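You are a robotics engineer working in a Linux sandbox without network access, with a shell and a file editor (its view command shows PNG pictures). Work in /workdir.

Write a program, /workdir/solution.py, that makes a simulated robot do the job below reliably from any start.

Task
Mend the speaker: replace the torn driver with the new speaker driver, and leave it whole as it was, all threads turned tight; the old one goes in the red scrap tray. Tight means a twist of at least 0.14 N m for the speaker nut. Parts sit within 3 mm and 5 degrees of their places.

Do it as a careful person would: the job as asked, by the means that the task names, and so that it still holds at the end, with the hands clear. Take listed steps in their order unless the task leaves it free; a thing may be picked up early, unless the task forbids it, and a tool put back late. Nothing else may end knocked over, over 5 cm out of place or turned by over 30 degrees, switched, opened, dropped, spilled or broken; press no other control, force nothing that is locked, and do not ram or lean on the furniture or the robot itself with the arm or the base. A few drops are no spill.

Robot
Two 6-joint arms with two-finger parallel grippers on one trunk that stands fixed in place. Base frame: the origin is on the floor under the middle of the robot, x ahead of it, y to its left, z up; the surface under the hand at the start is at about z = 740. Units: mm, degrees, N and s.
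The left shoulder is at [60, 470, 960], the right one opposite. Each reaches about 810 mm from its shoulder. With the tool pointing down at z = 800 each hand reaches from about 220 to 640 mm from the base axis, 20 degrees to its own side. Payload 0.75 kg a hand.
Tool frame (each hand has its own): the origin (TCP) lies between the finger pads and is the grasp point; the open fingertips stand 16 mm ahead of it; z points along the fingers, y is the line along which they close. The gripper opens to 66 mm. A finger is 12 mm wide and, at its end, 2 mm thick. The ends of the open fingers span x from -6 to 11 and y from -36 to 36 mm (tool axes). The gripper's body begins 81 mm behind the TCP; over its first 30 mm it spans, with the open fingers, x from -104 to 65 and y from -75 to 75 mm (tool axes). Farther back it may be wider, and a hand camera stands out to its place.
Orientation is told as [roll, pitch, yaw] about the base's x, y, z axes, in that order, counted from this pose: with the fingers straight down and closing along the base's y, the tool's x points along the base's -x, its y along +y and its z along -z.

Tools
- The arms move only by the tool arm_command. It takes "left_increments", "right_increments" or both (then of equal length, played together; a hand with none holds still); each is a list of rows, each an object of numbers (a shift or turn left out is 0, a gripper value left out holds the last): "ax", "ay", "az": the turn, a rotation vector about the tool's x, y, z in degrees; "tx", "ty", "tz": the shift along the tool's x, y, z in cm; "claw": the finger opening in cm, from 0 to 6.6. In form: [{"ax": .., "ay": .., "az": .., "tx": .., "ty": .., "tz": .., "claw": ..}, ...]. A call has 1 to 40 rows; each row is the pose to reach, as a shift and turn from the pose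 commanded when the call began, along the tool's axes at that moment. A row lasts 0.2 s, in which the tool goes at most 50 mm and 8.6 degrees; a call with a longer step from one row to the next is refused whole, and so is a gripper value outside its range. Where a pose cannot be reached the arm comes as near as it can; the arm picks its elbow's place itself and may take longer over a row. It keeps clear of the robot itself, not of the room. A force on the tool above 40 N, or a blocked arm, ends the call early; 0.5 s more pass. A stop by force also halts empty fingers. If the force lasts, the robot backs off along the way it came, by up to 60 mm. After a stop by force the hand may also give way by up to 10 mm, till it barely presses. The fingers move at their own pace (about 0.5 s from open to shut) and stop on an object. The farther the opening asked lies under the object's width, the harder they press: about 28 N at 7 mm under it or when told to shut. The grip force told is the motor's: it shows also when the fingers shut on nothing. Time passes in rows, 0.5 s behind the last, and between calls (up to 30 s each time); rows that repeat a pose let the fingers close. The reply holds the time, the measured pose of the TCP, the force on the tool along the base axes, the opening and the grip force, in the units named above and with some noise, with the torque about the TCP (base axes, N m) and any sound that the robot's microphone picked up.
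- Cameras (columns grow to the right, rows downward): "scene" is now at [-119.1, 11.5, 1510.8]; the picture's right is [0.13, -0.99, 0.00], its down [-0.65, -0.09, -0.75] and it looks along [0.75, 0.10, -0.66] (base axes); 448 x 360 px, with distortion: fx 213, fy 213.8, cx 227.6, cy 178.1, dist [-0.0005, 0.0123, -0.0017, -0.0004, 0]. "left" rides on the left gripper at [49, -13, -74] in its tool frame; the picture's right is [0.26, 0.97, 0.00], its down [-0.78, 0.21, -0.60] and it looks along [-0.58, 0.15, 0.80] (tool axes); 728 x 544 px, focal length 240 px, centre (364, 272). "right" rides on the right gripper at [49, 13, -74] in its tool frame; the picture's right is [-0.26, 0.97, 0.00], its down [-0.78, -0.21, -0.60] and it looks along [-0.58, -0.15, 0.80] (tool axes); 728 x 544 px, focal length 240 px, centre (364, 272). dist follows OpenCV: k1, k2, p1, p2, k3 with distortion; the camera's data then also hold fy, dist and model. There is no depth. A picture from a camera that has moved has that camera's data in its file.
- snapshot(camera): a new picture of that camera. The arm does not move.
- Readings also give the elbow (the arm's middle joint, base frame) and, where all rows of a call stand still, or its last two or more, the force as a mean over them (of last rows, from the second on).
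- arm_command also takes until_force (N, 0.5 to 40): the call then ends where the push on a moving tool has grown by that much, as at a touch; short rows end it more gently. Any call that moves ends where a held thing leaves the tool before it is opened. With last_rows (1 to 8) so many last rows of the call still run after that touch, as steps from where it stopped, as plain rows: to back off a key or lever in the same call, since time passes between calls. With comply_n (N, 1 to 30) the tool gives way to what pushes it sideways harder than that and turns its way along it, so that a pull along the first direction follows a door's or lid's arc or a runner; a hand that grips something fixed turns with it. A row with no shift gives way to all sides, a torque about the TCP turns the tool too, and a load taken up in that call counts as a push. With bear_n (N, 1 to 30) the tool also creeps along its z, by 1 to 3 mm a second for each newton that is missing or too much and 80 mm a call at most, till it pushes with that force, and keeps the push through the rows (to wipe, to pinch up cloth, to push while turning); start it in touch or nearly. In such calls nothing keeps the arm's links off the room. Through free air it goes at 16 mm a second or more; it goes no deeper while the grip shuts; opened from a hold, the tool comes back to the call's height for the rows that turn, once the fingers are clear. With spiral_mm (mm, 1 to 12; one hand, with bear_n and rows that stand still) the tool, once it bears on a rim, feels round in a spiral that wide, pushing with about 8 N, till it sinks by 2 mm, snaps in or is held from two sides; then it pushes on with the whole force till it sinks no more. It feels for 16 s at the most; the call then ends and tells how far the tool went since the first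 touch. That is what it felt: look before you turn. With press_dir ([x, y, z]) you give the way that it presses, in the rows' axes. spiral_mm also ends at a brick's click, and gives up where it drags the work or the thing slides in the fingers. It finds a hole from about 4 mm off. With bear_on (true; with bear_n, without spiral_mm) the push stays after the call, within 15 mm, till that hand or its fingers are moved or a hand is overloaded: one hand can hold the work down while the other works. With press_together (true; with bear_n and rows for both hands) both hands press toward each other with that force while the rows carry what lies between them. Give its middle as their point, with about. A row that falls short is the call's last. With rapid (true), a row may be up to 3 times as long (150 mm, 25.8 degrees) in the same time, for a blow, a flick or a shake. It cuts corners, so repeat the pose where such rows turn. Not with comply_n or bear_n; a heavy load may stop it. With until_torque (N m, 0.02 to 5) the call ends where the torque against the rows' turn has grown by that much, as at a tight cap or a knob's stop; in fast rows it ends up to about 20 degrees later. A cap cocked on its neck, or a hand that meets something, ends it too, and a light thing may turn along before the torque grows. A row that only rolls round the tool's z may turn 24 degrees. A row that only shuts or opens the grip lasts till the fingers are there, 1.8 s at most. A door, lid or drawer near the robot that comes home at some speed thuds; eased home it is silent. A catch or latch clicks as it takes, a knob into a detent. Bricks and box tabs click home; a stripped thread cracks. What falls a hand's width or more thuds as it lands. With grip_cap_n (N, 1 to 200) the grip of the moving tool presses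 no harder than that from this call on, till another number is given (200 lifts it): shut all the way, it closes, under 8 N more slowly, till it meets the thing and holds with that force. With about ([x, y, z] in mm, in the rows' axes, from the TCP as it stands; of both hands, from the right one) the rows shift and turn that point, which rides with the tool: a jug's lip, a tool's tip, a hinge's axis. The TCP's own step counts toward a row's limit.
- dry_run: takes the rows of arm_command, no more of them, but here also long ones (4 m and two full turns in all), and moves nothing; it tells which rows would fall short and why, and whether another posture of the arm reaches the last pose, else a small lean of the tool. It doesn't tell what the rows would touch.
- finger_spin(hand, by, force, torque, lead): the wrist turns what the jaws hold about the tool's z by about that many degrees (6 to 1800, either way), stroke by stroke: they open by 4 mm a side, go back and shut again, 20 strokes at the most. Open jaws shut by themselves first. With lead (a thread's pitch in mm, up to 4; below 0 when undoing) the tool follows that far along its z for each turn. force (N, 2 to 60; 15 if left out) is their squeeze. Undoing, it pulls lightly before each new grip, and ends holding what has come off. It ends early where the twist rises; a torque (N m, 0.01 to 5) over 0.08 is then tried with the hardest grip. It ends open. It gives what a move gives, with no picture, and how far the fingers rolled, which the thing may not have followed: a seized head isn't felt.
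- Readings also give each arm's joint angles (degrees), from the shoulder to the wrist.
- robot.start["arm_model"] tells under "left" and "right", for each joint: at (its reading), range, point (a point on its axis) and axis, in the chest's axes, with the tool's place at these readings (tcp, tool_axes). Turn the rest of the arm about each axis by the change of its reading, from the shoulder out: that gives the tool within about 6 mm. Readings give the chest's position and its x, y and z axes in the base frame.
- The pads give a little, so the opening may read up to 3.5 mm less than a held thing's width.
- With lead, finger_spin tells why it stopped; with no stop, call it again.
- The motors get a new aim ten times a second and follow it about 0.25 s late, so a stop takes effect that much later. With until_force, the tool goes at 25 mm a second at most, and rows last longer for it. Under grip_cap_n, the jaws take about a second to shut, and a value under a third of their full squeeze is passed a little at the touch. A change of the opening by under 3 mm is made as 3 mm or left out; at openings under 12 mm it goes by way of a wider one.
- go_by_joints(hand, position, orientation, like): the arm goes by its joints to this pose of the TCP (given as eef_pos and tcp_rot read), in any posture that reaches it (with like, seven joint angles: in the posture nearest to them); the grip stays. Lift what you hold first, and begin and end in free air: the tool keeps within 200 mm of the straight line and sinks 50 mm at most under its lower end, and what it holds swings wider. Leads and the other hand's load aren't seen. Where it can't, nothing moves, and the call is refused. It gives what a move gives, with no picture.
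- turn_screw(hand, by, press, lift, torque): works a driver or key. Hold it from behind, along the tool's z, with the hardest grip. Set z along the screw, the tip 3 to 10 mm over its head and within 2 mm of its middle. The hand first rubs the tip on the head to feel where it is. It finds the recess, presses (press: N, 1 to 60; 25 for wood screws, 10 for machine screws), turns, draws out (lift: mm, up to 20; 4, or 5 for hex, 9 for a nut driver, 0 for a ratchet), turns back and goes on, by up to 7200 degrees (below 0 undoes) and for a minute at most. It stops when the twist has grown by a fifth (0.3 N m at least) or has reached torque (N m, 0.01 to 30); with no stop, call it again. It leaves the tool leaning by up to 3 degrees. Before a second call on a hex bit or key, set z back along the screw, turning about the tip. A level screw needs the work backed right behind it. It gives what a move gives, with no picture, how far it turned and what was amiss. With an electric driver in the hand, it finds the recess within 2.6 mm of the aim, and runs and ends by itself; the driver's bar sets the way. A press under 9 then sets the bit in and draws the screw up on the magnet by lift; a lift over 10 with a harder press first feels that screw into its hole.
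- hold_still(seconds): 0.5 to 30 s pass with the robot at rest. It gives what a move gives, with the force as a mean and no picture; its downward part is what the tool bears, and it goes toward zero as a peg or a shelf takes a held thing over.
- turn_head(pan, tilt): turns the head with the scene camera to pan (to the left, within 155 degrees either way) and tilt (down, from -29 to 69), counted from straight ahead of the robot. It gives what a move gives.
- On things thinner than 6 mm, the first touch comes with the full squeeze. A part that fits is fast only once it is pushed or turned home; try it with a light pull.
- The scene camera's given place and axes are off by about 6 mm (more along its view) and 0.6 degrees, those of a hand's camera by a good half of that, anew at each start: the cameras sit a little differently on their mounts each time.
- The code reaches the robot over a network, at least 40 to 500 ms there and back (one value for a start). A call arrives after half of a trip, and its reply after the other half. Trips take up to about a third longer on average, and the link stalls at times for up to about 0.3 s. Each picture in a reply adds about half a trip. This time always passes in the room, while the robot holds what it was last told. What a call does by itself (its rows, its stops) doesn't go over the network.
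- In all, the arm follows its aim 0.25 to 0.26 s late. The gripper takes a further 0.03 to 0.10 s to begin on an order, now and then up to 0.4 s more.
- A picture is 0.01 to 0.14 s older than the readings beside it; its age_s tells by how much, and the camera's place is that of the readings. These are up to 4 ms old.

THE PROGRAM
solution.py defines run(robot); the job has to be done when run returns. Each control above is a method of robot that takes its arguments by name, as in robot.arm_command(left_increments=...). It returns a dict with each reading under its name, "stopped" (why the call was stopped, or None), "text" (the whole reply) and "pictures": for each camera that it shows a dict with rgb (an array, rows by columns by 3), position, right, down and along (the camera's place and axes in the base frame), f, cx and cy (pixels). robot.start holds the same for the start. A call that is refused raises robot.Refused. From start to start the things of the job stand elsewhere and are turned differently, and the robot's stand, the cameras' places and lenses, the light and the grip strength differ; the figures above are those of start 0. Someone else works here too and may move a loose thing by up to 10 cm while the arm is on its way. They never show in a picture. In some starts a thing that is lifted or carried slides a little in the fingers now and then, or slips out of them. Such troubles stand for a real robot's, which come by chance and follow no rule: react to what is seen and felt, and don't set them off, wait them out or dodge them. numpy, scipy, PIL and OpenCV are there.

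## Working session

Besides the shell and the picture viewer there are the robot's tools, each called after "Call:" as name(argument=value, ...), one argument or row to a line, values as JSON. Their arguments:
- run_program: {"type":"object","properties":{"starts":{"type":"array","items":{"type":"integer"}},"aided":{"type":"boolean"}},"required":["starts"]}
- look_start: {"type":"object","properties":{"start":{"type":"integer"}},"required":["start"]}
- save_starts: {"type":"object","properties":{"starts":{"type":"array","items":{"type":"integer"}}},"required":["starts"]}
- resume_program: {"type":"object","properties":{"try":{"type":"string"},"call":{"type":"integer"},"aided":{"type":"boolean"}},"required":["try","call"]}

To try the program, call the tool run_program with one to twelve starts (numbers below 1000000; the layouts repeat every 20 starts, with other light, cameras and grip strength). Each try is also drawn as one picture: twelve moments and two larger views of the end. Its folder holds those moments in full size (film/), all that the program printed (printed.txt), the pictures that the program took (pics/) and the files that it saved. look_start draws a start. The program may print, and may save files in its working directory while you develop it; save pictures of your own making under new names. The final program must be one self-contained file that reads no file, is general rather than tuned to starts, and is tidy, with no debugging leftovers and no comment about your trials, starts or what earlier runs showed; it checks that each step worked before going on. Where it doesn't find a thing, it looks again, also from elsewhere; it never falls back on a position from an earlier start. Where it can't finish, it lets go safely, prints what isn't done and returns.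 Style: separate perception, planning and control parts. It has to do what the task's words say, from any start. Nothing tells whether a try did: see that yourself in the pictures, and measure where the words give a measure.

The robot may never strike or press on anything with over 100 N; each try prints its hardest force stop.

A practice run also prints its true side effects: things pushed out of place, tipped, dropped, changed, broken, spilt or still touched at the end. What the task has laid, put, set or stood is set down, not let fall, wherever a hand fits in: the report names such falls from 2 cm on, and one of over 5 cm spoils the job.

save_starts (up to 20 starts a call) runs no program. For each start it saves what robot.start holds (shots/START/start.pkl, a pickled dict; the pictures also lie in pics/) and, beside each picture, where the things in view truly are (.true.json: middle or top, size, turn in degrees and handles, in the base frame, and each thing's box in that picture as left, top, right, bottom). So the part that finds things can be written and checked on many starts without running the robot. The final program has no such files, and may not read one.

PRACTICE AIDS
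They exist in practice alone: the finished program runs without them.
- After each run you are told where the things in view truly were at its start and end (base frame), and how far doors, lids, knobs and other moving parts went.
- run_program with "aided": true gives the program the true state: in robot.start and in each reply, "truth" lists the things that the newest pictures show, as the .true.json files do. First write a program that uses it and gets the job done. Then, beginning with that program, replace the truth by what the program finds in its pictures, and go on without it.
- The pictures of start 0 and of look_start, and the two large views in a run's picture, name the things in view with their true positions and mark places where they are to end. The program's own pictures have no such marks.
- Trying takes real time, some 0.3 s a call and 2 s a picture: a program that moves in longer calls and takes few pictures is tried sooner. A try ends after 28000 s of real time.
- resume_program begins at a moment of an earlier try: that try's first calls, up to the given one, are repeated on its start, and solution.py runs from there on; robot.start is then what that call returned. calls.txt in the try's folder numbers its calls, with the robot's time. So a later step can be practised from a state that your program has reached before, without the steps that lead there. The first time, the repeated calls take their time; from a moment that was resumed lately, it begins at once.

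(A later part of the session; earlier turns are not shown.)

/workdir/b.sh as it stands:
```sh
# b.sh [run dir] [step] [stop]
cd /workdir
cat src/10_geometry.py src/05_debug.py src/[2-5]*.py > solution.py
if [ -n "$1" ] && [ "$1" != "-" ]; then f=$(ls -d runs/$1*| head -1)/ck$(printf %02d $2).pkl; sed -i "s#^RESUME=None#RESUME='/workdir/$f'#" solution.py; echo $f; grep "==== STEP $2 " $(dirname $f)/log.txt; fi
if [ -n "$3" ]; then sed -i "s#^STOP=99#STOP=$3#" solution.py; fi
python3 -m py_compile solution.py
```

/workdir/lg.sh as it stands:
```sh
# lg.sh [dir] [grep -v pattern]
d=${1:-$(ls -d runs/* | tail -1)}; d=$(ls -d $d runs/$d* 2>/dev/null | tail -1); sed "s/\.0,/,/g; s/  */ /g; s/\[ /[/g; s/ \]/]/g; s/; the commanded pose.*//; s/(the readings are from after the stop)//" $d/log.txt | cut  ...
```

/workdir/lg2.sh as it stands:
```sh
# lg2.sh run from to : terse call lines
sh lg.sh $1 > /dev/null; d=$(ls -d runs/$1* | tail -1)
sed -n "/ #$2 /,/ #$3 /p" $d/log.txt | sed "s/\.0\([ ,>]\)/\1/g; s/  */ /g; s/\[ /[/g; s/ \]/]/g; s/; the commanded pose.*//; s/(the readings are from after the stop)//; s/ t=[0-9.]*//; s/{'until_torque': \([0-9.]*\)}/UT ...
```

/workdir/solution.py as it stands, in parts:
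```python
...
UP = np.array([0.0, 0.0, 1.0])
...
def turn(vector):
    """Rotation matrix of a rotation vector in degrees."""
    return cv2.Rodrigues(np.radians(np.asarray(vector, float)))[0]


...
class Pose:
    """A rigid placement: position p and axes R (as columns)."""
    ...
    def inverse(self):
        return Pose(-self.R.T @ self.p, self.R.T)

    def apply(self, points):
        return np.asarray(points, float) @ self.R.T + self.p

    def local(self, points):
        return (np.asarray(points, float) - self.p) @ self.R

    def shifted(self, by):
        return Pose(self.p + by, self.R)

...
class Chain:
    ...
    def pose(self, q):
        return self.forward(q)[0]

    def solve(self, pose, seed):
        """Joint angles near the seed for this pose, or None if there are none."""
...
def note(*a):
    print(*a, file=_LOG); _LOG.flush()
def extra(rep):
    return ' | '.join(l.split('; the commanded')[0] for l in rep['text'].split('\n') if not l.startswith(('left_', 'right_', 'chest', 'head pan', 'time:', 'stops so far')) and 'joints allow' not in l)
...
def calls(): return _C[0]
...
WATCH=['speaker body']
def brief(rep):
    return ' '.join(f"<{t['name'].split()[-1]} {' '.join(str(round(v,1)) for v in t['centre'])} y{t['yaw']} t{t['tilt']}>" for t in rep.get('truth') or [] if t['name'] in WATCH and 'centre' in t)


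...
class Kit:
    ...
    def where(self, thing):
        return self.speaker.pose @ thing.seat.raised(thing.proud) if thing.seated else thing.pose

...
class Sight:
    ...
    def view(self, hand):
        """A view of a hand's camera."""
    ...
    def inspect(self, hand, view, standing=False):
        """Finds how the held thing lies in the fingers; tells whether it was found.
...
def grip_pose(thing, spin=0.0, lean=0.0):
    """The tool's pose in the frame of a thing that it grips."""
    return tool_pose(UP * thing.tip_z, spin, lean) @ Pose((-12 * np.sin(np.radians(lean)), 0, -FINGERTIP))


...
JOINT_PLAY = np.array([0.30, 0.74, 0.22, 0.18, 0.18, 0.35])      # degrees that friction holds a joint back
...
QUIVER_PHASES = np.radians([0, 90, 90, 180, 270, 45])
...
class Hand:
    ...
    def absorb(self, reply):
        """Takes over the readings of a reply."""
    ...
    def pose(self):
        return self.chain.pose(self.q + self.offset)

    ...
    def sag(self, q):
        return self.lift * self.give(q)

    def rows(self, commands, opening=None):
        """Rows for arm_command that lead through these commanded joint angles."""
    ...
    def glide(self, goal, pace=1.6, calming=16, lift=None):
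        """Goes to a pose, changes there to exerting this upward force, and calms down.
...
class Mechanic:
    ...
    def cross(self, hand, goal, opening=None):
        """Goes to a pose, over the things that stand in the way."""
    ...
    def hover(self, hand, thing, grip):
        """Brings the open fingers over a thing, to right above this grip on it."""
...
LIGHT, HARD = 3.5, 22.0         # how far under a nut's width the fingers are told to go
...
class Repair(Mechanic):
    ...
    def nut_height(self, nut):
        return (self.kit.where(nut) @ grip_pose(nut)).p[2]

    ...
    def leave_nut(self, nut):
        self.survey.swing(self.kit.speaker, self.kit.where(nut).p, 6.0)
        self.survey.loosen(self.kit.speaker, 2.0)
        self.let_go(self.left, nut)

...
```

```bash
cd /workdir && cat dev/sub.py && cat > dev/e8.py <<'EOF'

PAD=3.0
def over(hand, centre, angle):
    q=hand.q+hand.offset; q[5]=angle+hand.offset[5]
    R=hand.chain.pose(q).R
    R=turn(np.degrees(np.cross(R[:,2],-UP)))@R
    q=hand.chain.solve(Pose(centre-PAD*R[:,0],R),q)-hand.offset
    return q+hand.sag(q)
def play(hand,cmds,opening=None,**o):
    reply=hand.robot.arm_command(left_increments=hand.rows(cmds,opening),**o)
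    hand.lag=cmds[-1]-hand.q; hand.absorb(reply)
    note(f"  l #{calls()} n={len(cmds)} p={hand.pose.p.round(1)} q6={hand.q[5]:.1f} lag={hand.lag.round(1)} F={hand.force} T={hand.torque} w={hand.opening} g={reply['left_grasp_force']} {o or ''} {extra(reply)} {brief(reply)}")
    return not hand.stopped
def swing_to(hand,centre,angle,pace=22,calm=0,quiver=1.0,**o):
    n=int(abs(angle-hand.q[5])/pace)+1
    A=list(np.linspace(hand.q[5],angle,n+1)[1:])+[angle]*calm
    S=np.r_[np.linspace(1.7,0.65,len(A)-2),0,0] if calm else np.full(len(A),quiver)
    return play(hand,[over(hand,centre,a)+s*JOINT_PLAY*[1,1,1,1,1,0]*np.sin(np.pi/3*k+QUIVER_PHASES) for k,(a,s) in enumerate(zip(A,S))],**({'rapid':True} if pace>7 else {}),**o)
def pad(hand,z): 
    p=hand.pose.apply([PAD,0,0]); return np.r_[p[:2],z]
def seen_x(rep,nut):
    hand=rep.left
    hand.held,hand.hold=nut,grip_pose(nut).inverse().shifted([PAD,0,0])
    rep.sight.inspect(hand,rep.sight.view(hand),standing=True)
    note('HOLD',hand.hold.p); hand.held=None
def exp(rep,nut):
    hand=rep.left; WATCH[1:]=['speaker nut']
    rep.hover(hand,nut,grip_pose(nut))
    hand.glide(rep.kit.where(nut)@grip_pose(nut).shifted([PAD,0,0]),4.0,8)
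    z=rep.nut_height(nut)
    play(hand,[hand.q+hand.lag]*3,nut.width-LIGHT)
    seen_x(rep,nut)
    def regrip(a,sq=0):
        c=pad(hand,z); play(hand,[hand.q+hand.lag]*2,46)
        swing_to(hand,c,a,calm=max(6,16-int(abs(a-hand.q[5])/22))); note('XERR',hand.pose.local(c)-[PAD,0,0])
        play(hand,[hand.q+hand.lag]*3,sq); return pad(hand,z)
    c=regrip(hand.q[5]-90)
    seen_x(rep,nut)
    a=hand.q[5]
    note('UNDO')
    for k in range(14):
        a+=5; play(hand,[over(hand,c,a-2.5)]+[over(hand,c,a)]*5)
    swing_to(hand,c,a+20,7,quiver=0)
    c=regrip(hand.q[5]-90)
    seen_x(rep,nut)
    a=hand.q[5]
    note('TIGHTEN')
    for k in range(34):
        a-=5; play(hand,[over(hand,c,a+2.5)]+[over(hand,c,a)]*5)
        if hand.torque[2]>0.4 or hand.opening<19 or np.linalg.norm(pad(hand,z)-c)>6: break
    seen_x(rep,nut)
    for ut in (0.1,0.2):
        c=regrip(-20); swing_to(hand,c,80,5,quiver=0)
        c=regrip(135)
        note('UT',ut)
        swing_to(hand,c,0,3.5,quiver=0,until_torque=ut)
        play(hand,[hand.q+hand.lag]*4)
    rep.leave_nut(nut)
_steps=steps
def steps(repair):
    s=_steps(repair)[:3]
    return s+[('exp1',lambda:exp(repair,repair.kit.nuts[0])),('exp2',lambda:exp(repair,repair.kit.nuts[1]))]
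_attempt=attempt
def attempt(repair,step): return _attempt(repair,step,1)
EOF
sh b.sh 028_start13 3 && cat dev/e8.py >> solution.py && python3 -m py_compile solution.py
```

```text
def sub(p,*pairs):
    p='/workdir/src/'+p; s=open(p).read()
    for a,b in zip(pairs[::2],pairs[1::2]):
        assert a in s,(p,a); s=s.replace(a,b)
    open(p,'w').write(s)
def between(p,a,b,new):
    p='/workdir/src/'+p; s=open(p).read()
    i=s.index(a); j=s.index(b,i) if b else len(s)
    open(p,'w').write(s[:i]+new+s[j:])
runs/028_start13/ck03.pkl
==== STEP 3 taking the first nut off call 81 real 217 cpu 20
```

Call:
resume_program(
  try="028_start13",
  call=81,
  aided=true,
)

```text
start 13: the program ran to its end; ended at 392 s after 89 calls; force stops 0; side effects: none; picture: runs/029_start13/film.png
truly, at the start (base frame, mm): speaker body middle [448.0, 166.0, 789.0], turned -133.0 degrees; speaker driver middle [498.0, -118.0, 763.0], turned -148.0 degrees; speaker grille middle [448.0, 166.0, 817.0], turned -133.0 degrees; red scrap tray top [436.0, -394.0, 744.0], turned -122.0 degrees; work board middle [521.0, 68.0, 745.0], turned -86.0 degrees; scrap tray middle [436.0, -394.0, 750.0], turned -122.0 degrees; speaker leaflet middle [695.0, 81.0, 883.0], turned -86.0 degrees
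truly, at the end (base frame, mm): speaker body middle [371.0, 95.0, 789.0], turned -114.0 degrees; speaker driver middle [382.0, 120.0, 798.0], turned -114.0 degrees; speaker driver middle [449.0, 45.0, 763.0], turned -118.0 degrees; driver clamp middle [371.0, 95.0, 815.0], turned -114.0 degrees; speaker nut middle [400.0, 159.0, 826.0], turned -114.0 degrees; speaker nut middle [343.0, 31.0, 826.0], turned -140.0 degrees; speaker grille middle [521.0, 127.0, 771.0], turned -89.0 degrees; torn driver middle [360.0, 70.0, 798.0], turned -114.0 degrees; red scrap tray top [436.0, -394.0, 744.0], turned -122.0 degrees; work board middle [522.0, 68.0, 745.0], turned -86.0 degrees; scrap tray middle [436.0, -394.0, 750.0], turned -122.0 degrees; speaker leaflet middle [695.0, 81.0, 883.0], turned -86.0 degrees
Stopped, as the speaker has been moved. Not done: exp2.
```

```bash
cd /workdir; sed "s/\.0\([ ,>]\)/\1/g; s/  */ /g; s/\[ /[/g; s/ \]/]/g; s/; the commanded pose.*//; s/(the readings are from after the stop)//; s/ lag=\[[^]]*\]//; s/<body/<b/; s/<nut [0-9]* 1[56][0-9] [^>]*>//" runs/029_start13/log.txt | grep -v '^ at \|^ settle' | cut -c1-190
```

```text
==== STEP 3 exp1 call 81 real 240 cpu 1
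 l #82 t=204.9 n=13 p=[339.2 -15.5 903.7] q6=147 F=[-2.8 6.1 -0.2] T=[0. 0.02 -0.07] w=66.1 <b 344 89 789 y-91 t0>
SEE 17 l speaker n=174 share=0.95 step [1. 0.6 -1.8 0.3 -0.1 0.2] surprise 2
 l #84 t=206.9 n=4 p=[342.7 12.6 854.7] q6=145 F=[4.4 -8.9 -0.8] T=[0.06 0.05 0.01] w=38 <b 344 89 789 y-91 t0>  <nut 343 19 826 y-91 t0>
SEE 18 l speaker n=167 share=0.96 step [-0.3 0.1 -0.2 0.2 -0. -0.] surprise 1
 l #86 t=212 n=19 p=[340.4 14.6 853.3] q6=146 F=[-0.6 0.2 -0.5] T=[-0.01 0.02 -0.01] w=38 <b 344 89 789 y-91 t0>  <nut 343 19 826 y-91 t0>
 l #87 t=216.4 n=19 p=[340.8 13.6 856.5] q6=145 F=[-0.4 -1. -0.4] T=[-0.01 0.04 0.01] w=38 <b 344 89 789 y-91 t0>  <nut 343 19 826 y-91 t0>
 l #88 t=220.4 n=17 p=[341.1 16.4 837.2] q6=145 F=[-1. -0.3 -0.9] T=[-0.09 0.03 0.02] w=38 <b 344 89 789 y-91 t0>  <nut 343 19 826 y-91 t0>
 l #89 n=3 p=[340.1 16.5 837.4] q6=145.1 F=[-1.9 1.8 -0.3] T=[0.01 -0.15 0.02] w=21.2 g=19.4 <b 344 89 789 y-91 t0>  <nut 344 19 826 y-91 t0>
SEE 19 l nut n=23 share=1.00 held [0.3 0. -0.3 0.1 -0.1 -0.]
HOLD [3.31 0.05 17.73]
 l #91 n=2 p=[340.2 17.5 837.2] q6=145.1 F=[-1.1 3.1 0.] T=[-0.11 -0.01 0.03] w=46.1 g=0.1 <b 344 89 789 y-91 t0>  <nut 344 19 826 y-91 t0>
 l #92 n=17 p=[343.8 14.5 838.] q6=55 F=[0.5 -0.6 0.6] T=[-0.01 0.02 -0.01] w=46.1 g=0 {'rapid': True} <b 344 89 789 y-91 t0>  <nut 344 19 826 y-91 t0>
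XERR [-0.22 -0.92 -0.]
 l #93 n=3 p=[343. 13.9 838.4] q6=55 F=[-3.2 4.1 0.8] T=[-0.16 -0.1 -0.05] w=20.9 g=33 <b 344 90 790 y-91 t0>  <nut 343 20 826 y-91 t0>
SEE 20 l nut n=22 share=1.00 held [0.8 -0. -0.3 -0. -0.1 -0.]
HOLD [3.76 -0.03 17.74]
UNDO
 l #95 n=6 p=[344.4 14.4 838.1] q6=59.8 F=[1.7 -1.5 0.2] T=[-0.01 0.01 -0.15] w=20.9 g=33.4 <b 345 90 789 y-90 t0>  <nut 345 20 826 y-86 t0>
 l #96 n=6 p=[344.5 14.6 838.1] q6=64.6 F=[3.6 -4.7 1.5] T=[0.04 -0.01 -0.14] w=20.9 g=33.1 <b 345 90 789 y-90 t0>  <nut 345 20 826 y-82 t0>
 l #97 n=6 p=[344.4 14.8 838.2] q6=69.9 F=[1.6 -2.2 0.5] T=[0.12 0. -0.09] w=20.9 g=33.2 <b 345 90 789 y-90 t0>  <nut 345 20 826 y-77 t0>
 l #98 n=6 p=[344.3 14.9 838.1] q6=74.7 F=[4.2 -4.8 1.5] T=[-0.02 -0.01 -0.1] w=20.9 g=33.4 <b 345 89 789 y-90 t0>  <nut 345 19 826 y-72 t0>
 l #99 n=6 p=[344.3 14.8 838.1] q6=79.7 F=[3.5 -4.1 1.7] T=[0.02 -0.04 -0.09] w=20.9 g=32.6 <b 345 89 789 y-90 t0>  <nut 345 19 826 y-67 t0>
 l #100 n=6 p=[344.1 15.1 838.1] q6=84.6 F=[3.6 -4.4 1.5] T=[0.11 0.03 -0.11] w=20.9 g=33 <b 345 89 789 y-90 t0>  <nut 345 19 826 y-62 t0>
 l #101 n=6 p=[343.9 15.4 838.1] q6=89.8 F=[1.3 -2.4 -0.1] T=[0.04 -0.04 -0.07] w=20.9 g=32.8 <b 345 89 789 y-90 t0>  <nut 345 19 826 y-57 t0>
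 l #102 n=6 p=[343.7 15.5 838.2] q6=94.6 F=[3. -4.5 1.4] T=[0.08 0.08 -0.08] w=20.9 g=32.6 <b 345 89 789 y-90 t0>  <nut 345 19 826 y-52 t0>
 l #103 n=6 p=[343.6 15.7 838.2] q6=99.4 F=[1.3 -3. 1.1] T=[-0.03 -0.05 -0.05] w=20.9 g=32.9 <b 345 89 789 y-90 t0>  <nut 345 19 826 y-47 t0>
 l #104 n=6 p=[343.3 15.9 838.2] q6=104.8 F=[0.9 -1.8 1.3] T=[-0.05 -0.07 -0.1] w=20.9 g=33.3 <b 345 89 789 y-90 t0>  <nut 345 19 826 y-42 t0>
 l #105 n=6 p=[343.2 16.1 838.4] q6=109.5 F=[3. -4.2 1.2] T=[-0.08 -0.11 -0.06] w=20.9 g=33.2 <b 345 89 789 y-90 t0>  <nut 345 19 826 y-37 t0>
 l #106 n=6 p=[342.9 16.2 838.5] q6=114.9 F=[3.6 -5. 1.6] T=[0.09 0.13 -0.06] w=20.9 g=33.1 <b 345 89 789 y-90 t0>  <nut 345 19 826 y-32 t0>
 l #107 n=6 p=[342.7 16.4 838.4] q6=119.4 F=[4. -7.7 1.8] T=[0.13 0.12 -0.07] w=20.9 g=33.2 <b 345 89 789 y-90 t0>  <nut 345 19 826 y-27 t0>
 l #108 n=6 p=[342.1 16.6 838.1] q6=124.9 F=[4.5 -5.5 2.7] T=[0.08 0.16 -0.09] w=20.9 g=32.9 <b 345 89 789 y-90 t0>  <nut 345 19 826 y-22 t0>
 l #109 n=3 p=[341.2 16.7 838.2] q6=144.8 F=[2.9 -2.6 2.] T=[-0.05 0.05 -0.1] w=20.9 g=32.9 <b 345 89 789 y-90 t0>  <nut 345 19 826 y-2 t0>
 l #110 n=2 p=[340.9 17.1 838.2] q6=144.8 F=[1.4 -2.3 0.8] T=[-0.03 0.03 -0.05] w=45.8 g=0 <b 345 89 789 y-90 t0>  <nut 345 19 826 y-2 t0>
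 l #111 n=17 p=[343.8 15.6 838.1] q6=54.9 F=[-1.7 2.6 -0.2] T=[-0.07 -0.01 -0.02] w=45.8 g=0.1 {'rapid': True} <b 345 89 789 y-90 t0>  <nut 345 19 826 y-2 t0>
XERR [-0.35 -1.92 0.15]
 l #112 n=3 p=[344.1 14.3 838.1] q6=54.9 F=[3.4 -4.3 2.1] T=[0.07 0.11 -0.04] w=20.9 g=33.5 <b 345 90 789 y-90 t0>  <nut 345 20 826 y-2 t0>
SEE 21 l nut n=22 share=0.95 held [0.3 -0.1 -0.3 -0.1 -0.1 0.]
HOLD [3.27 -0.07 17.69]
TIGHTEN
 l #114 n=6 p=[342.8 14.2 838.] q6=50.3 F=[1. -2.8 2.1] T=[-0.11 0.14 0.06] w=20.9 g=33.2 <b 344 90 789 y-91 t0>  <nut 343 20 826 y-7 t0>
 l #115 n=6 p=[342.8 13.9 838.] q6=45.4 F=[1.8 -3.4 2.3] T=[0.18 0.04 0.08] w=20.9 g=32.8 <b 344 90 789 y-91 t0>  <nut 343 20 826 y-12 t0>
 l #116 n=6 p=[342.5 13.8 838.] q6=40.4 F=[0.7 -2. 0.6] T=[0.15 0.03 0.08] w=20.9 g=33 <b 344 91 789 y-91 t0>  <nut 343 21 826 y-17 t0>
 l #117 n=6 p=[342.2 13.7 838.2] q6=35.2 F=[-0.5 -1. 1.1] T=[0.12 0.04 0.09] w=20.9 g=33.1 <b 344 91 789 y-91 t0>  <nut 343 21 826 y-22 t0>
 l #118 n=6 p=[342.2 13.5 838.2] q6=30.5 F=[-1.5 1.8 0.6] T=[0.09 0.04 0.11] w=20.9 g=33.1 <b 344 91 789 y-91 t0>  <nut 343 21 826 y-27 t0>
 l #119 n=6 p=[342.1 13.2 838.2] q6=25.5 F=[-0.2 -1.9 1.5] T=[0.16 0.02 0.05] w=20.9 g=33.3 <b 344 91 789 y-91 t0>  <nut 343 21 826 y-32 t0>
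 l #120 n=6 p=[341.8 12.9 837.9] q6=20.4 F=[-2.4 3.6 -0.1] T=[-0.24 0.14 0.09] w=20.9 g=33.4 <b 344 91 789 y-91 t0>  <nut 343 21 826 y-37 t0>
 l #121 n=6 p=[341.5 12.7 838.] q6=15.1 F=[-3.6 3.8 0.3] T=[-0.1 -0.13 0.03] w=20.9 g=33.6 <b 344 91 789 y-91 t0>  <nut 343 21 826 y-42 t0>
 l #122 n=6 p=[341.4 12.9 838.5] q6=10.2 F=[-5.6 4.6 0.5] T=[-0.12 -0.1 0.02] w=20.9 g=33 <b 344 91 789 y-91 t0>  <nut 343 21 826 y-47 t0>
 l #123 n=6 p=[341.1 12.7 838.4] q6=5.3 F=[-3.6 4.5 0.3] T=[-0.1 -0.11 0.06] w=20.9 g=33.2 <b 344 91 789 y-91 t0>  <nut 343 21 826 y-52 t0>
 l #124 n=6 p=[341.4 12.4 838.2] q6=-0 F=[0.6 -2.2 2.3] T=[0.15 0.07 0.07] w=20.9 g=33.3 <b 344 91 789 y-91 t0>  <nut 343 21 826 y-58 t0>
 l #125 n=6 p=[341.5 12.3 838.4] q6=-4.7 F=[0.5 -0.4 -0.5] T=[0.12 0.1 0.09] w=20.9 g=33.3 <b 344 91 789 y-91 t0>  <nut 344 21 826 y-62 t0>
 l #126 n=6 p=[340.8 12.3 838.] q6=-9.9 F=[-2.8 5.1 0.3] T=[-0.07 -0.11 0.04] w=20.9 g=33.2 <b 344 91 789 y-91 t0>  <nut 343 21 826 y-67 t0>
 l #127 n=6 p=[341. 12.1 838.] q6=-14.8 F=[1.1 -2.1 0.1] T=[0.06 -0.17 0.08] w=20.9 g=33.1 <b 344 91 789 y-91 t0>  <nut 344 21 826 y-72 t0>
 l #128 n=6 p=[340.8 12. 837.9] q6=-19.3 F=[-0.6 -0.2 0.6] T=[0.11 0.03 0.13] w=20.9 g=33.5 <b 344 91 789 y-91 t0>  <nut 344 21 826 y-77 t0>
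 l #129 n=6 p=[340.7 11.9 838.] q6=-24.4 F=[0.4 -0.6 0.] T=[0.08 -0.02 0.15] w=20.9 g=32.5 <b 345 91 789 y-91 t0>  <nut 344 21 826 y-82 t0>
 l #130 n=6 p=[340.4 11.8 837.9] q6=-29.5 F=[-0.7 1.9 -0.5] T=[-0.02 -0.13 0.18] w=20.9 g=32.8 <b 345 91 789 y-91 t0>  <nut 344 21 826 y-87 t0>
 l #131 n=6 p=[340.1 11.7 838.2] q6=-34.5 F=[-0.7 1.7 0.6] T=[-0.04 -0.19 0.15] w=20.9 g=33 <b 345 91 789 y-91 t0>  <nut 344 21 826 y-91 t0>
 l #132 n=6 p=[340. 11.6 838.1] q6=-39.5 F=[1.7 -3.4 2.1] T=[0.08 0.03 0.22] w=20.9 g=32.9 <b 345 91 789 y-91 t0>  <nut 344 21 826 y-96 t0>
 l #133 n=6 p=[339.6 11.6 838.1] q6=-44.4 F=[-1.4 2.3 -0.1] T=[-0.05 -0.15 0.21] w=20.9 g=32.5 <b 345 91 789 y-91 t0>  <nut 344 21 826 y-100 t0>
 l #134 n=6 p=[339.1 11. 838.1] q6=-49.4 F=[0.3 -1.9 -0.2] T=[-0.02 0.11 0.16] w=20.6 g=33.1 <b 345 91 789 y-91 t0>  <nut 344 21 826 y-100 t0>
 l #135 n=6 p=[337.5 11. 838.2] q6=-55 F=[-2.9 3.2 -0.5] T=[-0.19 -0.15 0.01] w=20.6 g=32.6 <b 344 91 789 y-91 t0>  <nut 343 21 826 y-100 t0>
 l #136 n=6 p=[337.2 10.9 838.1] q6=-59.5 F=[-1.6 0.4 -0.2] T=[-0.08 0.03 0.23] w=20.3 g=33.1 <b 344 91 789 y-91 t0>  <nut 343 21 826 y-101 t0>
 l #137 n=6 p=[337. 11.1 838.] q6=-64.3 F=[2. -5.5 1.7] T=[0.1 -0.04 0.25] w=20.3 g=32.7 <b 344 91 789 y-91 t0>  <nut 343 21 826 y-106 t0>
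 l #138 n=6 p=[337. 11.4 838.] q6=-69.5 F=[2.3 -5.7 1.6] T=[0.11 0. 0.26] w=20.3 g=32.9 <b 344 91 789 y-91 t0>  <nut 343 21 826 y-110 t0>
 l #139 n=6 p=[336.8 11.7 838.] q6=-74.2 F=[-0.8 -1.8 0.4] T=[-0.08 -0.02 0.26] w=20.3 g=33.4 <b 344 91 789 y-91 t0>  <nut 343 21 826 y-114 t0>
 l #140 n=6 p=[336.6 11.9 838.] q6=-79.4 F=[2.5 -5. 2.7] T=[0.07 0. 0.27] w=20.3 g=32.6 <b 344 91 789 y-91 t0>  <nut 343 21 826 y-119 t0>
 l #141 n=6 p=[336.2 12. 838.] q6=-84.1 F=[1.1 -5.4 2.3] T=[0.07 0. 0.33] w=20.3 g=32.7 <b 344 91 789 y-91 t0>  <nut 343 21 826 y-123 t0>
 l #142 n=6 p=[336. 12.4 837.9] q6=-89.4 F=[1.4 -5.3 2.6] T=[0.1 -0.03 0.3] w=20.6 g=33 <b 345 91 789 y-91 t0>  <nut 344 21 826 y-128 t0>
 l #143 n=6 p=[336.4 13.5 838.] q6=-94.6 F=[-0.4 0. 2.2] T=[-0.17 0.01 0.18] w=20.6 g=33.5 <b 348 91 790 y-94 t0>  <nut 344 22 826 y-132 t0>
 l #144 n=6 p=[337.7 15.2 837.9] q6=-99.7 F=[0.6 -0.4 1.4] T=[-0.18 0.04 0.17] w=20.6 g=33.1 <b 356 92 790 y-99 t1>  <nut 346 23 826 y-137 t1>
 l #145 n=6 p=[338.9 16.9 838.3] q6=-104.8 F=[0.5 0.3 2.9] T=[0.02 0.08 0.18] w=20.6 g=33.5 <b 363 93 790 y-103 t1>  <nut 347 24 826 y-142 t1>
 l #146 n=6 p=[340.4 17.9 838.3] q6=-109.2 F=[1.5 -1. 3.5] T=[0.3 0.02 0.24] w=20.6 g=33.2 <b 368 92 790 y-107 t2>  <nut 349 25 826 y-146 t2>
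 l #147 n=6 p=[342. 19.3 838.5] q6=-114.1 F=[2. -2. 3.1] T=[0.25 0.02 0.29] w=20.6 g=33 <b 375 92 790 y-112 t2>  <nut 350 26 827 y-151 t2>
SEE 22 l nut n=23 share=0.78 held [1.8 0.2 0. 0.1 -0.1 0.]
HOLD [4.77 0.16 18.]
 l #149 n=2 p=[339.7 16.7 838.3] q6=-114.3 F=[-0.4 2.1 -0.3] T=[0.02 0.05 0.06] w=46.4 g=0.1 <b 373 92 789 y-112 t0> <nut 348 27 826 y-151 t0>
 l #150 n=17 p=[347.5 17.8 840.6] q6=-20.7 F=[1. 0.7 -0.2] T=[-0.02 0.02 -0.07] w=46.4 g=0.1 {'rapid': True} <b 374 93 789 y-111 t0> <nut 349 28 826 y-150 t0>
XERR [0.55 -1.13 2.54]
 l #151 n=3 p=[346.9 17.6 840.4] q6=-20.7 F=[2.1 -2.9 1.7] T=[0.01 -0.06 -0.01] w=20.3 g=32.5 <b 375 93 789 y-111 t0> <nut 350 28 826 y-150 t0>
 l #152 n=21 p=[350.1 22.9 840.3] q6=79.3 F=[-0.8 2.1 2.9] T=[-0.13 -0.01 -0.15] w=20.6 g=32.9 <b 374 93 789 y-111 t0> <nut 349 27 826 y-55 t0>
 l #153 n=2 p=[350.1 21.3 840.2] q6=79.4 F=[0.6 -0.3 0.4] T=[-0.01 0. -0.04] w=46.4 g=0 <b 374 93 789 y-111 t0> <nut 349 27 826 y-55 t0>
 l #154 n=17 p=[346.5 25.2 837.2] q6=135.1 F=[-1.1 1.8 0.] T=[-0.08 -0.06 -0.01] w=46.4 g=0.5 {'rapid': True} <b 374 93 789 y-111 t0> <nut 349 27 826 y-55 t0>
XERR [0.3 -1.46 -0.82]
 l #155 n=3 p=[346.1 25. 837.3] q6=135.1 F=[-1.7 1.9 -0.3] T=[-0.11 -0.16 0.02] w=20.3 g=33 <b 374 93 789 y-111 t0> <nut 349 28 826 y-55 t0>
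UT 0.1
 l #156 n=39 p=[344.9 25.2 837.8] q6=69.9 F=[-1.1 2.7 -0.4] T=[-0.18 -0.07 -0.19] w=20.3 g=32.6 {'until_torque': 0.1} stopped in row 21 (left hand): the torque grew by the amount asked <b 37
 l #157 n=4 p=[344.8 25.2 837.6] q6=70 F=[-1.5 1.6 -0.2] T=[-0.19 -0.12 -0.14] w=20.3 g=33.2 <b 373 95 790 y-113 t0> <nut 345 30 826 y-120 t0>
 l #158 n=2 p=[344.6 25.4 837.6] q6=70.2 F=[0.7 -1. -0.3] T=[-0.02 0.02 -0.04] w=46.4 g=0 <b 372 95 789 y-113 t0> <nut 345 30 826 y-120 t0>
 l #159 n=17 p=[342.7 21.6 837.5] q6=-18.7 F=[-1.3 1.3 -0.2] T=[-0.02 -0.03 0.05] w=46.4 g=0 {'rapid': True} <b 372 95 789 y-113 t0> <nut 345 30 826 y-120 t0>
XERR [-0.1 -0.01 -0.46]
 l #160 n=3 p=[341.8 21.8 837.7] q6=-18.9 F=[-1.5 3.3 -0.2] T=[-0.14 0.15 -0.03] w=20.3 g=33.1 <b 372 95 789 y-113 t0> <nut 345 30 826 y-120 t0>
 l #161 n=20 p=[343.8 24.6 837.7] q6=79.5 F=[2.9 -3.7 3.6] T=[-0.06 -0.01 -0.08] w=20.3 g=32.9 <b 372 94 789 y-113 t0> <nut 345 30 826 y-22 t0>
 l #162 n=2 p=[343.2 25.6 837.9] q6=79.6 F=[-0.7 2.6 -0.2] T=[-0.01 0.03 -0.01] w=46.4 g=0.1 <b 372 94 789 y-113 t0> <nut 345 30 826 y-22 t0>
 l #163 n=17 p=[341.1 26.9 837.5] q6=135.7 F=[-0.9 1.7 -0.3] T=[-0.07 -0.02 -0.04] w=46.4 g=0.4 {'rapid': True} <b 372 94 789 y-113 t0> <nut 345 30 826 y-22 t0>
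XERR [0.41 -0.53 -0.52]
 l #164 n=3 p=[341.7 26.5 837.2] q6=135.8 F=[0.5 -0.5 0.5] T=[-0.15 -0.15 0.01] w=20.3 g=33 <b 372 94 789 y-113 t0> <nut 345 30 826 y-22 t0>
UT 0.2
 l #165 n=39 p=[341.5 23.9 837.6] q6=17.5 F=[-3.4 4.8 -0.5] T=[-0.06 -0.1 -0.06] w=20.6 g=33.3 {'until_torque': 0.2} stopped in row 35 (left hand): the torque grew by the amount asked <b 371
 l #166 n=4 p=[341.4 23.9 837.6] q6=17.6 F=[-3.7 4.4 -0.6] T=[-0.09 -0.07 -0.03] w=20.3 g=33.4 <b 371 95 790 y-114 t0> <nut 343 31 826 y-140 t0>
 l #167 t=385 n=2 p=[341.7 23. 836.6] q6=18 F=[3.1 -5.2 3.] T=[0.13 0.06 0.03] w=38.6 <b 371 95 789 y-114 t0> <nut 343 31 826 y-140 t0>
 l #168 t=386.4 n=4 p=[340.7 24.3 855.3] q6=18 F=[-0.1 -0.7 -3.] T=[-0.03 -0.05 0.] w=38.3 <b 371 95 789 y-114 t0> <nut 343 31 826 y-140 t0>
==== STEP 4 exp2 call 168 real 790 cpu 6
 l #169 t=391.8 n=24 p=[343.9 121.7 906.9] q6=138 F=[4.5 -5.2 -0.8] T=[-0.01 0.02 -0.06] w=66.1 <b 371 95 789 y-114 t0> <nut 343 31 826 y-140 t0>
SEE 23 l speaker n=116 share=0.97 step [28.4 5.7 0. 0.2 0.1 -23.4] surprise 20
TROUBLE the speaker has been moved
```

```bash
cd /workdir && sh lg2.sh 028_start5 349 405 215 | grep -v proud | sed 's/ lag=\[[^]]*\]//; s/ T=\[[^]]*\]//; s/<c [^>]*>//'
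```

```text
 l #349 n=4 p=[317.4 25.2 860.5] q6=9 F=[0.1 -2. -2.4] w=37.8 <b 337 89 789 y-102 t0>  <nut 323 20 826 y176 t0>
==== STEP 11 screwing the second nut on and tight call 349 real 1235 cpu 56
 l #350 n=13 p=[344.3 247.1 839.7] q6=8 F=[0.6 -0.1 1.1] w=65.8 <b 337 89 789 y-102 t0>  <nut 323 20 826 y176 t0>
SEE 67 l nut n=28 share=0.96 step [0.4 -0.3 -0.3 -0.1 -0. 0.] surprise 0
 l #352 n=3 p=[343.9 245.6 789.2] q6=8 F=[1.1 -0.9 2.1] w=37.8 <b 337 89 789 y-102 t0>  
SEE 68 l nut n=29 share=0.93 step [-0.4 0.3 0.9 -0.1 -0.1 0.] surprise 1
 l #354 n=19 p=[343.8 247.7 790.3] q6=9 F=[-0.5 0.7 -0.8] w=37.8 <b 337 89 789 y-102 t0> 
 l #355 n=19 p=[344. 247.1 788.] q6=8 F=[0.5 0.1 0.3] w=37.8 <b 337 89 789 y-102 t0> 
 l #356 n=18 p=[344.1 248.5 767.8] q6=8 F=[0. -0.5 -0.3] w=37.8 <b 337 89 789 y-102 t0> 
 l #357 n=2 p=[344.1 248.7 767.9] q6=9 F=[-1.1 -0.6 1.] w=20.4 <b 337 89 789 y-102 t0> 
SEE 69 l nut n=22 share=0.95 held [-0.3 0. -0.1 -0.1 0.1 -0.]
 l #359 n=23 p=[343.3 249.3 781.5] q6=8 F=[-0.4 0.2 -1.6] w=20.4 <b 337 89 789 y-102 t0>  <nut 347 248 770 y-108 t0>
 l #360 n=25 p=[352.4 161.6 849.] q6=139 F=[-3. 9.1 0.3] w=20.4 <b 339 69 790 y-105 t1>  <nut 356 162 837 y13 t2>
 l #361 n=21 p=[351.3 154.4 854.2] q6=140 F=[-1.8 6.5 -0.4] w=20.4 <b 338 62 789 y-104 t0>  <nut 355 154 842 y14 t1>
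SEE 70 l nut n=21 share=0.95 held [0.2 -0. -0.2 -0. -0.1 -0.]
SEE 71 l speaker n=56 share=0.11 step [21. -6.6 -1.3 -0.5 0.1 -16.2] surprise 17
 l #363 n=27 p=[346.6 77.2 951.5] q6=0 F=[-4. 6.3 -1.7] w=20.4 <b 338 62 789 y-104 t0>  <nut 351 76 939 y-132 t0>
SEE 72 l speaker n=138 share=0.57 step [-18.3 -16.2 9. 0.8 -1. -14.8] surprise 31
TROUBLE the speaker was not where it had been
 l #365 n=24 p=[344.1 127.1 854.7] q6=127 F=[1. -0.8 1.3] w=20.4 <b 338 62 789 y-104 t0>  <nut 350 125 850 y-2 t1> <nut 321 -5 826 y173 t0>
 l #366 n=19 p=[343.5 130.4 852.9] q6=127 F=[-0.1 0.1 -0.2] w=20.4 <b 338 62 789 y-104 t0>  <nut 349 128 848 y-2 t1> <nut 321 -5 826 y1
SEE 73 l nut n=21 share=1.00 held [0.2 -0.1 -0.3 -0. -0.3 -0.]
SEE 74 l speaker n=54 share=0.78 step [1.2 -0.9 2. 0.6 0.1 1.9] surprise 11
 l #368 n=1 p=[343.7 129.9 851.9] q6=129 F=[2.5 -5.1 -2.2] w=20.4 <b 338 62 789 y-104 t0>  <nut 350 128 849 y0 t1>
 l #369 n=19 p=[342.9 129.2 852.5] q6=129 F=[0.3 -1.1 -0.7] w=20.4 <b 338 62 789 y-104 t0>  <nut 349 127 849 y0 t1>
SEE 75 l nut n=21 share=1.00 held [-0. -0. -0. -0. -0.2 0.]
SEE 76 l speaker n=55 share=0.75 step [-0.1 0.8 0.6 0.7 0.2 0.2] surprise 4
 l #371 n=1 p=[342.4 129.2 852.5] q6=129 F=[1.4 -1.7 -2.6] w=20.4 <b 338 62 789 y-104 t0>  <nut 348 128 850 y0 t1>
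 l #372 n=19 p=[342.2 128.7 849.4] q6=129 F=[0.6 -1.9 -1.2] w=20.4 <b 338 62 789 y-104 t0>  <nut 348 127 847 y1 t0>
 l #373 n=19 p=[344.3 130.6 852.] q6=129 F=[-0.3 0.3 -1.2] w=20.4 <b 338 62 789 y-104 t0>  <nut 350 129 849 y0 t1>
 l #374 n=20 p=[342. 133.3 840.6] q6=129 F=[-1.3 2.1 -1.] w=20.4 <b 338 62 789 y-104 t0>  <nut 347 132 838 y1 t1>
STAGE 4 (0, 0) [-3.5 2.8 -1.6 1.1 0.9 0.] [-1.3 2.1 -1.] true [0.1 8.2 12.] yaw 1 tilt 1 body [338, 62, 789.0] -104 0
 l #375 n=11 p=[344.6 132.9 837.2] q6=129 F=[2. -1. 0.1] w=20.4 <b 338 62 789 y-104 t0>  <nut 350 131 835 y1 t1>
 l #376 n=13 p=[346.9 135. 837.] q6=-134 F=[1.5 -1.4 5.2] w=20.4 <b 338 62 789 y-104 t0>  <nut 352 133 835 y98 t0>
 l #377 n=28 p=[348. 133.3 840.6] q6=-135 F=[-1.7 2.1 -1.4] w=20.4 <b 338 62 789 y-104 t0>  <nut 353 131 838 y98 t0>
PULL 3.6 [-1.7 2.1 -1.4]
 l #378 n=1 p=[347.4 133.8 850.2] q6=-135 F=[0.9 -0.1 -3.5] w=20.4 <b 338 62 789 y-104 t0>  <nut 352 132 848 y98 t0>
TROUBLE a nut did not catch its thread
 l #379 n=40 p=[344.1 130.4 855.2] q6=93 F=[-0.2 0. -2.3] w=20.4 <b 338 62 789 y-104 t0>  <nut 350 129 853 y-35 t1>
 l #380 n=9 p=[344.5 129.8 856.1] q6=128 F=[0.5 0.5 -3.] w=20.4 <b 338 62 789 y-104 t0>  <nut 350 128 854 y1 t1>
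 l #381 n=19 p=[345.5 130.6 853.] q6=129 F=[2.4 -2.1 -0.3] w=20.4 <b 338 62 789 y-104 t0>  <nut 351 129 851 y1 t1>
SEE 77 l nut n=21 share=0.95 held [-0.1 0.1 -0.1 -0. 0. -0.]
SEE 78 l speaker n=57 share=0.93 step [1.5 0.3 -7.4 -0.8 -0.5 -2.3] surprise 114
 l #383 n=1 p=[347.9 131.4 852.3] q6=126 F=[-2.8 4.5 0.3] w=20.4 <b 338 62 789 y-104 t0>  <nut 354 131 848 y-1 t1>
 l #384 n=19 p=[350.3 128.5 855.] q6=126 F=[1.8 -1.7 -0.9] w=20.4 <b 338 62 789 y-104 t0>  <nut 356 128 850 y-1 t1>
SEE 79 l nut n=21 share=0.95 held [0. -0. -0. -0. -0. -0.]
SEE 80 l speaker n=56 share=0.93 step [0.7 -1.1 -5. -0.9 -0.5 -0.1] surprise 53
 l #386 n=1 p=[350.1 129.1 853.9] q6=126 F=[0. 1.1 1.7] w=20.4 <b 338 62 789 y-104 t0>  <nut 357 128 848 y-2 t1>
 l #387 n=19 p=[350.4 128.4 853.1] q6=126 F=[1.2 -1.3 -0.3] w=20.4 <b 338 62 789 y-104 t0>  <nut 357 128 847 y-1 t1>
 l #388 n=19 p=[347.9 130.1 851.7] q6=126 F=[1.4 -2.4 -0.4] w=20.4 <b 338 62 789 y-104 t0>  <nut 354 129 845 y-2 t1>
 l #389 n=20 p=[344.7 134.2 841.3] q6=126 F=[-2.1 2.4 -1.1] w=20.4 <b 338 62 789 y-104 t0>  <nut 351 133 835 y-2 t1>
STAGE 4 (0, 0) [-3.7 3.9 -0.7 1. 1. -0.1] [-2.1 2.4 -1.1] true [2. 4.6 9.] yaw -2 tilt 1 body [338, 62, 789.0] -104 0
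 l #390 n=11 p=[347. 132.8 841.] q6=126 F=[-1.7 1.9 2.] w=20.4 <b 338 62 789 y-104 t0>  <nut 353 132 835 y-1 t1>
 l #391 n=13 p=[348.3 134.6 840.6] q6=-134 F=[2.1 -1.1 6.5] w=20.4 <b 338 62 789 y-104 t0>  <nut 354 133 835 y98 t1>
 l #392 n=28 p=[349.1 132.7 845.6] q6=-134 F=[-1.1 0.5 -0.4] w=20.4 <b 338 62 789 y-104 t0>  <nut 355 132 840 y98 t1>
PULL 5 [-1.1 0.5 -0.4]
 l #393 n=1 p=[347.5 134.6 855.6] q6=-134 F=[0.3 -0.9 -2.3] w=20.4 <b 338 62 789 y-104 t0>  <nut 353 134 849 y98 t1>
TROUBLE a nut did not catch its thread
 l #394 n=40 p=[346.7 129.9 853.] q6=91 F=[-2.6 2.8 -0.1] w=20.4 <b 338 62 789 y-104 t0>  <nut 353 129 847 y-37 t1>
 l #395 n=9 p=[346.9 128.7 852.4] q6=126 F=[-2.1 2.5 0.4] w=20.4 <b 338 62 789 y-104 t0>  <nut 353 128 847 y-1 t1>
 l #396 n=19 p=[347.7 131.3 854.3] q6=126 F=[-1. -1. -0.5] w=20.4 <b 338 62 789 y-104 t0>  <nut 354 130 848 y-1 t1>
SEE 81 l nut n=21 share=1.00 held [-0. 0. -0.1 -0. -0. -0.]
SEE 82 l speaker n=56 share=0.91 step [-0.2 -1.1 -3.8 -0.8 -0.4 -0.1] surprise 34
 l #398 n=1 p=[347.7 131.1 853.8] q6=126 F=[-0.2 -0.4 1.9] w=20.4 <b 338 62 789 y-104 t0>  <nut 355 130 847 y-1 t1>
 l #399 n=19 p=[346.7 131. 854.1] q6=126 F=[-0.3 0.3 -1.2] w=20.4 <b 338 62 789 y-104 t0>  <nut 354 130 847 y-1 t1>
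SEE 83 l nut n=21 share=1.00 held [-0.1 0. 0.1 -0. 0.1 -0.]
SEE 84 l speaker n=55 share=0.91 step [0.5 -0.7 -3.4 -0.6 -0.3 -0.] surprise 28
 l #401 n=1 p=[346.8 131.4 854.4] q6=126 F=[-2.7 2.9 0.8] w=20.4 <b 338 62 789 y-104 t0>  <nut 354 130 847 y-1 t1>
 l #402 n=19 p=[346. 130.9 852.1] q6=126 F=[0.6 -0.2 0.3] w=20.4 <b 338 62 789 y-104 t0>  <nut 353 130 844 y-1 t1>
 l #403 n=19 p=[346.8 131.2 853.4] q6=126 F=[-0.8 0. -1.2] w=20.4 <b 338 62 789 y-104 t0>  <nut 354 130 845 y-1 t1>
 l #404 n=21 p=[345.6 131.8 842.2] q6=126 F=[1.1 -0.1 1.2] w=20.4 <b 338 62 789 y-104 t0>  <nut 353 131 835 y-2 t1>
STAGE 4 (0, 0) [-1.4 1.5 0.1 0.4 0.5 -0.2] [1.1 -0.1 1.2] true [0.6 2.1 9.] yaw -2 tilt 1 body [338, 62, 789.0] -104 0
 l #405 n=10 p=[347.1 131.7 838.7] q6=126 F=[-0.6 0.8 -0.6] w=20.4 <b 338 63 790 y-104 t1>  <nut 354 131 831 y-1 t1>
```

```bash
cd /workdir && sh lg2.sh 028_start13 232 270 215 | grep -v proud | sed 's/ T=\[[^]]*\]//'
```

```text
 l #232 n=3 p=[448.3 302.4 784.5] q6=19 lag=[-0.3 -1. -0.3 -0.3 -0. 0.7] F=[0.5 0.5 -2.8] w=62.1 <b 343 95 789 y-97 t0> <c 450 315 754 y180 t0>
==== STEP 6 finding the torn driver call 232 real 702 cpu 32
 l #233 n=26 p=[334. 72.9 874.4] q6=136 lag=[0. 0.6 -1.1 0.2 0.4 0.7] F=[-4. 5.9 -0.3] w=66.1 <b 343 95 789 y-97 t0>
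SEE 33 l speaker n=86 share=0.98 step [-0.8 -1.8 2.7 -0.6 0.3 0.3] surprise 4
WELLS {-27.0: 0.9047619047619048, 27.0: 0.0}
==== STEP 7 putting the torn driver in the scrap tray call 234 real 707 cpu 33
 l #235 n=26 p=[338. 467.1 997.6] q6=-3 lag=[0.2 -0.4 -1. -1.4 0.7 1.] F=[1.3 -0.8 -3.1] w=66.1 <b 343 95 789 y-97 t0> <driver 340 69 798 y-97 t0>
 r #236 n=8 p=[466.1 -400.9 909.9] q6=-2 lag=[1.1 0.7 -0.1 0.2 -0.4 -0.2] F=[-5. -1.2 -0.7] w=65.8 <b 343 95 789 y-97 t0> <driver 340 69 798 y-97 t0>
SEE 34 r scrap tray n=98 share=1.00 step [-35.7 -0.3 -3.1 -0.1 0.2 -86.8] surprise 25
 r #238 n=20 p=[333.7 24.3 874.] q6=-27 lag=[0.5 0.3 -1.4 1.6 0.4 -0.6] F=[-3.9 -6.7 -0.2] w=65.8 <b 343 95 789 y-97 t0> <driver 340 69 798 y-97 t0>
SEE 35 r speaker n=201 share=0.88 step [0.1 5.5 7.2 1.4 -0.2 0.6] surprise 15
 r #240 n=3 p=[341.8 60. 829.9] q6=-27 lag=[0.7 0. 0. 0.5 0. 0.] F=[-4.3 -7.1 1.4] w=55.7 <b 343 95 789 y-97 t0> <driver 340 69 798 y-97 t0>
SEE 36 r speaker n=184 share=0.87 step [0.1 0.2 1.6 0.1 -0. -0.] surprise 2
 r #242 n=20 p=[341. 63.3 829.6] q6=-27 lag=[0.3 -1.1 0.9 0. 0.2 -0.1] F=[1.3 3. -0.6] w=55.7 <b 343 95 789 y-97 t0> <driver 340 69 798 y-97 t0>
 r #243 n=20 p=[338.2 62.9 838.2] q6=-27 lag=[0. 0.1 0.2 0. -0.1 -0.1] F=[1.9 2.2 -0.7] w=55.7 <b 343 95 789 y-97 t0> <driver 340 69 798 y-97 t0>
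 r #244 n=17 p=[337.1 60.3 816.4] q6=-27 lag=[0.1 -0.3 0. 0.1 -0.3 -0.1] F=[-0.5 -0.4 -1.5] w=55.7 <b 343 95 789 y-97 t0> <driver 340 69 798 y-97 t0>
 r #245 n=2 p=[337.3 59.4 816.8] q6=-27 lag=[0.1 -0.3 0.1 0.4 -0.7 -0.2] F=[-3.5 -5.1 0.] w=50.5 <b 343 95 790 y-97 t0> <driver 340 68 798 y-97 t0>
 r #246 n=2 p=[337.8 58.6 816.8] q6=-27 lag=[-0. -0. 0.1 0.4 -0.2 -0.1] F=[0.8 0.9 -0.5] w=55.7 <b 343 94 789 y-97 t0> <driver 340 68 798 y-97 t0>
 r #247 n=3 p=[338.3 57.2 835.9] q6=-26 lag=[0. -1.1 -0. 0.1 -0.2 -0.] F=[1.1 3.2 -1.3] w=55.7 <b 343 94 789 y-97 t0> <driver 340 68 798 y-97 t0>
TROUBLE the fingers did not get the torn driver
 r #248 n=23 p=[426.3 -396.9 906.6] q6=-3 lag=[0.2 0.6 -0.8 -1.6 0.2 1.3] F=[-3.9 0.5 -0.3] w=65.5 <b 343 94 789 y-97 t0> <driver 340 68 798 y-97 t0>
SEE 37 r scrap tray n=85 share=0.96 step [-2.6 -0.6 -4.5 -0.4 0.4 0.1] surprise 12
 r #250 n=20 p=[336.1 27.4 877.9] q6=-28 lag=[0.4 0.5 -1.1 1.3 0.2 -0.3] F=[-4.8 -6.6 -0.4] w=65.5 <b 343 94 789 y-97 t0> <driver 340 68 798 y-97 t0>
SEE 38 r speaker n=198 share=0.89 step [1.1 1.5 4.3 0.7 -0.2 0.1] surprise 6
 r #252 n=3 p=[339.7 60.7 832.8] q6=-27 lag=[0.4 0.5 -0.3 0.2 -0.2 0.3] F=[-3.6 -7.6 0.5] w=55.7 <b 343 94 789 y-97 t0> <driver 340 68 798 y-97 t0>
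SEE 39 r speaker n=188 share=0.86 step [0.2 -0.3 1.3 -0. -0.1 0.] surprise 2
 r #254 n=19 p=[341.8 60.8 832.4] q6=-27 lag=[0.2 -0.6 0.5 0.5 -0.3 -0.3] F=[-1.2 -2.6 -1.3] w=55.7 <b 343 94 789 y-97 t0> <driver 340 68 798 y-97 t0>
 r #255 n=19 p=[338.7 61.1 831.9] q6=-27 lag=[0.1 -0.2 -0.4 -0. 0.3 -0.] F=[-0.7 -1.8 -1.4] w=55.7 <b 343 94 789 y-97 t0> <driver 340 68 798 y-97 t0>
 r #256 n=19 p=[339.8 64.1 841.1] q6=-27 lag=[-0. 0.3 0.2 0. 0. -0.2] F=[-1. -2. -0.2] w=55.7 <b 343 94 789 y-97 t0> <driver 340 68 798 y-97 t0>
 r #257 n=19 p=[338.8 62.9 839.] q6=-28 lag=[0. 0.3 0. -0.1 -0.1 0.1] F=[-3.7 -6.7 -0.4] w=55.7 <b 343 94 789 y-97 t0> <driver 340 68 798 y-97 t0>
 r #258 n=18 p=[339.1 61.1 816.2] q6=-28 lag=[0.1 -0.3 -0.1 0.1 0. 0.] F=[0.1 -1.2 -0.6] w=55.7 <b 343 94 789 y-97 t0> <driver 340 68 798 y-97 t0>
 r #259 n=2 p=[338.7 60.7 816.3] q6=-28 lag=[0. -0.3 0. 0.1 -0.3 -0.] F=[1.7 4. 0.9] w=50.5 <b 342 94 789 y-97 t0> <driver 339 67 798 y-97 t0>
 r #260 n=2 p=[338.6 61.6 816.6] q6=-28 lag=[0. 0. -0.1 -0.3 0.3 0.1] F=[1.7 2.6 0.1] w=55.7 <b 342 94 789 y-97 t0> <driver 339 67 798 y-97 t0>
 r #261 n=3 p=[337.8 59.2 833.3] q6=-28 lag=[0. -0.9 -0.8 -0.1 0.4 0.7] F=[0.7 0.4 -3.4] w=55.7 <b 342 94 789 y-97 t0> <driver 339 67 798 y-97 t0>
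TROUBLE the fingers did not get the torn driver
 r #262 n=23 p=[426.4 -395.9 903.3] q6=-3 lag=[0. 0.6 -1.5 -1.7 0.9 1.5] F=[-4.6 -0.6 -0.7] w=65.5 <b 342 94 789 y-97 t0> <driver 339 67 798 y-97 t0>
SEE 40 r scrap tray n=85 share=0.94 step [-1.7 -0.5 -3.8 -0.4 0.4 0.] surprise 9
 r #264 n=20 p=[341.8 29.2 880.3] q6=-29 lag=[0.7 0. 0.1 1.2 -0.1 -0.2] F=[-4.6 -6.3 0.2] w=65.5 <b 342 94 789 y-97 t0> <driver 339 67 798 y-97 t0>
SEE 41 r speaker n=205 share=0.89 step [0.3 1.5 3.8 0.6 -0.1 -0.1] surprise 5
 r #266 n=3 p=[342.9 60.2 829.5] q6=-27 lag=[0.6 -0.1 0.2 0.5 -0.5 0.4] F=[-3.9 -7. 0.8] w=55.7 <b 342 94 789 y-97 t0> <driver 339 67 798 y-97 t0>
SEE 42 r speaker n=185 share=0.88 step [-0.3 -0.2 0.9 -0. -0.1 0.1] surprise 2
 r #268 n=20 p=[342.8 59.4 830.] q6=-28 lag=[0.4 -0.7 0.3 0.1 -0.3 0.2] F=[-2. -4.7 -0.3] w=55.7 <b 342 94 789 y-97 t0> <driver 339 67 798 y-97 t0>
 r #269 n=20 p=[339.7 62.5 833.8] q6=-27 lag=[-0. -0.3 0.3 0.1 -0.1 -0.2] F=[0.1 1.1 0.1] w=55.7 <b 342 94 789 y-97 t0> <driver 339 67 798 y-97 t0>
 r #270 n=16 p=[338.8 62.3 820.4] q6=-27 lag=[-0.1 0. 0.1 0.2 -0.2 -0.3] F=[-2.8 -4.7 -0.2] w=55.7 <b 342 94 789 y-97 t0> <driver 339 67 798 y-97 t0>
```

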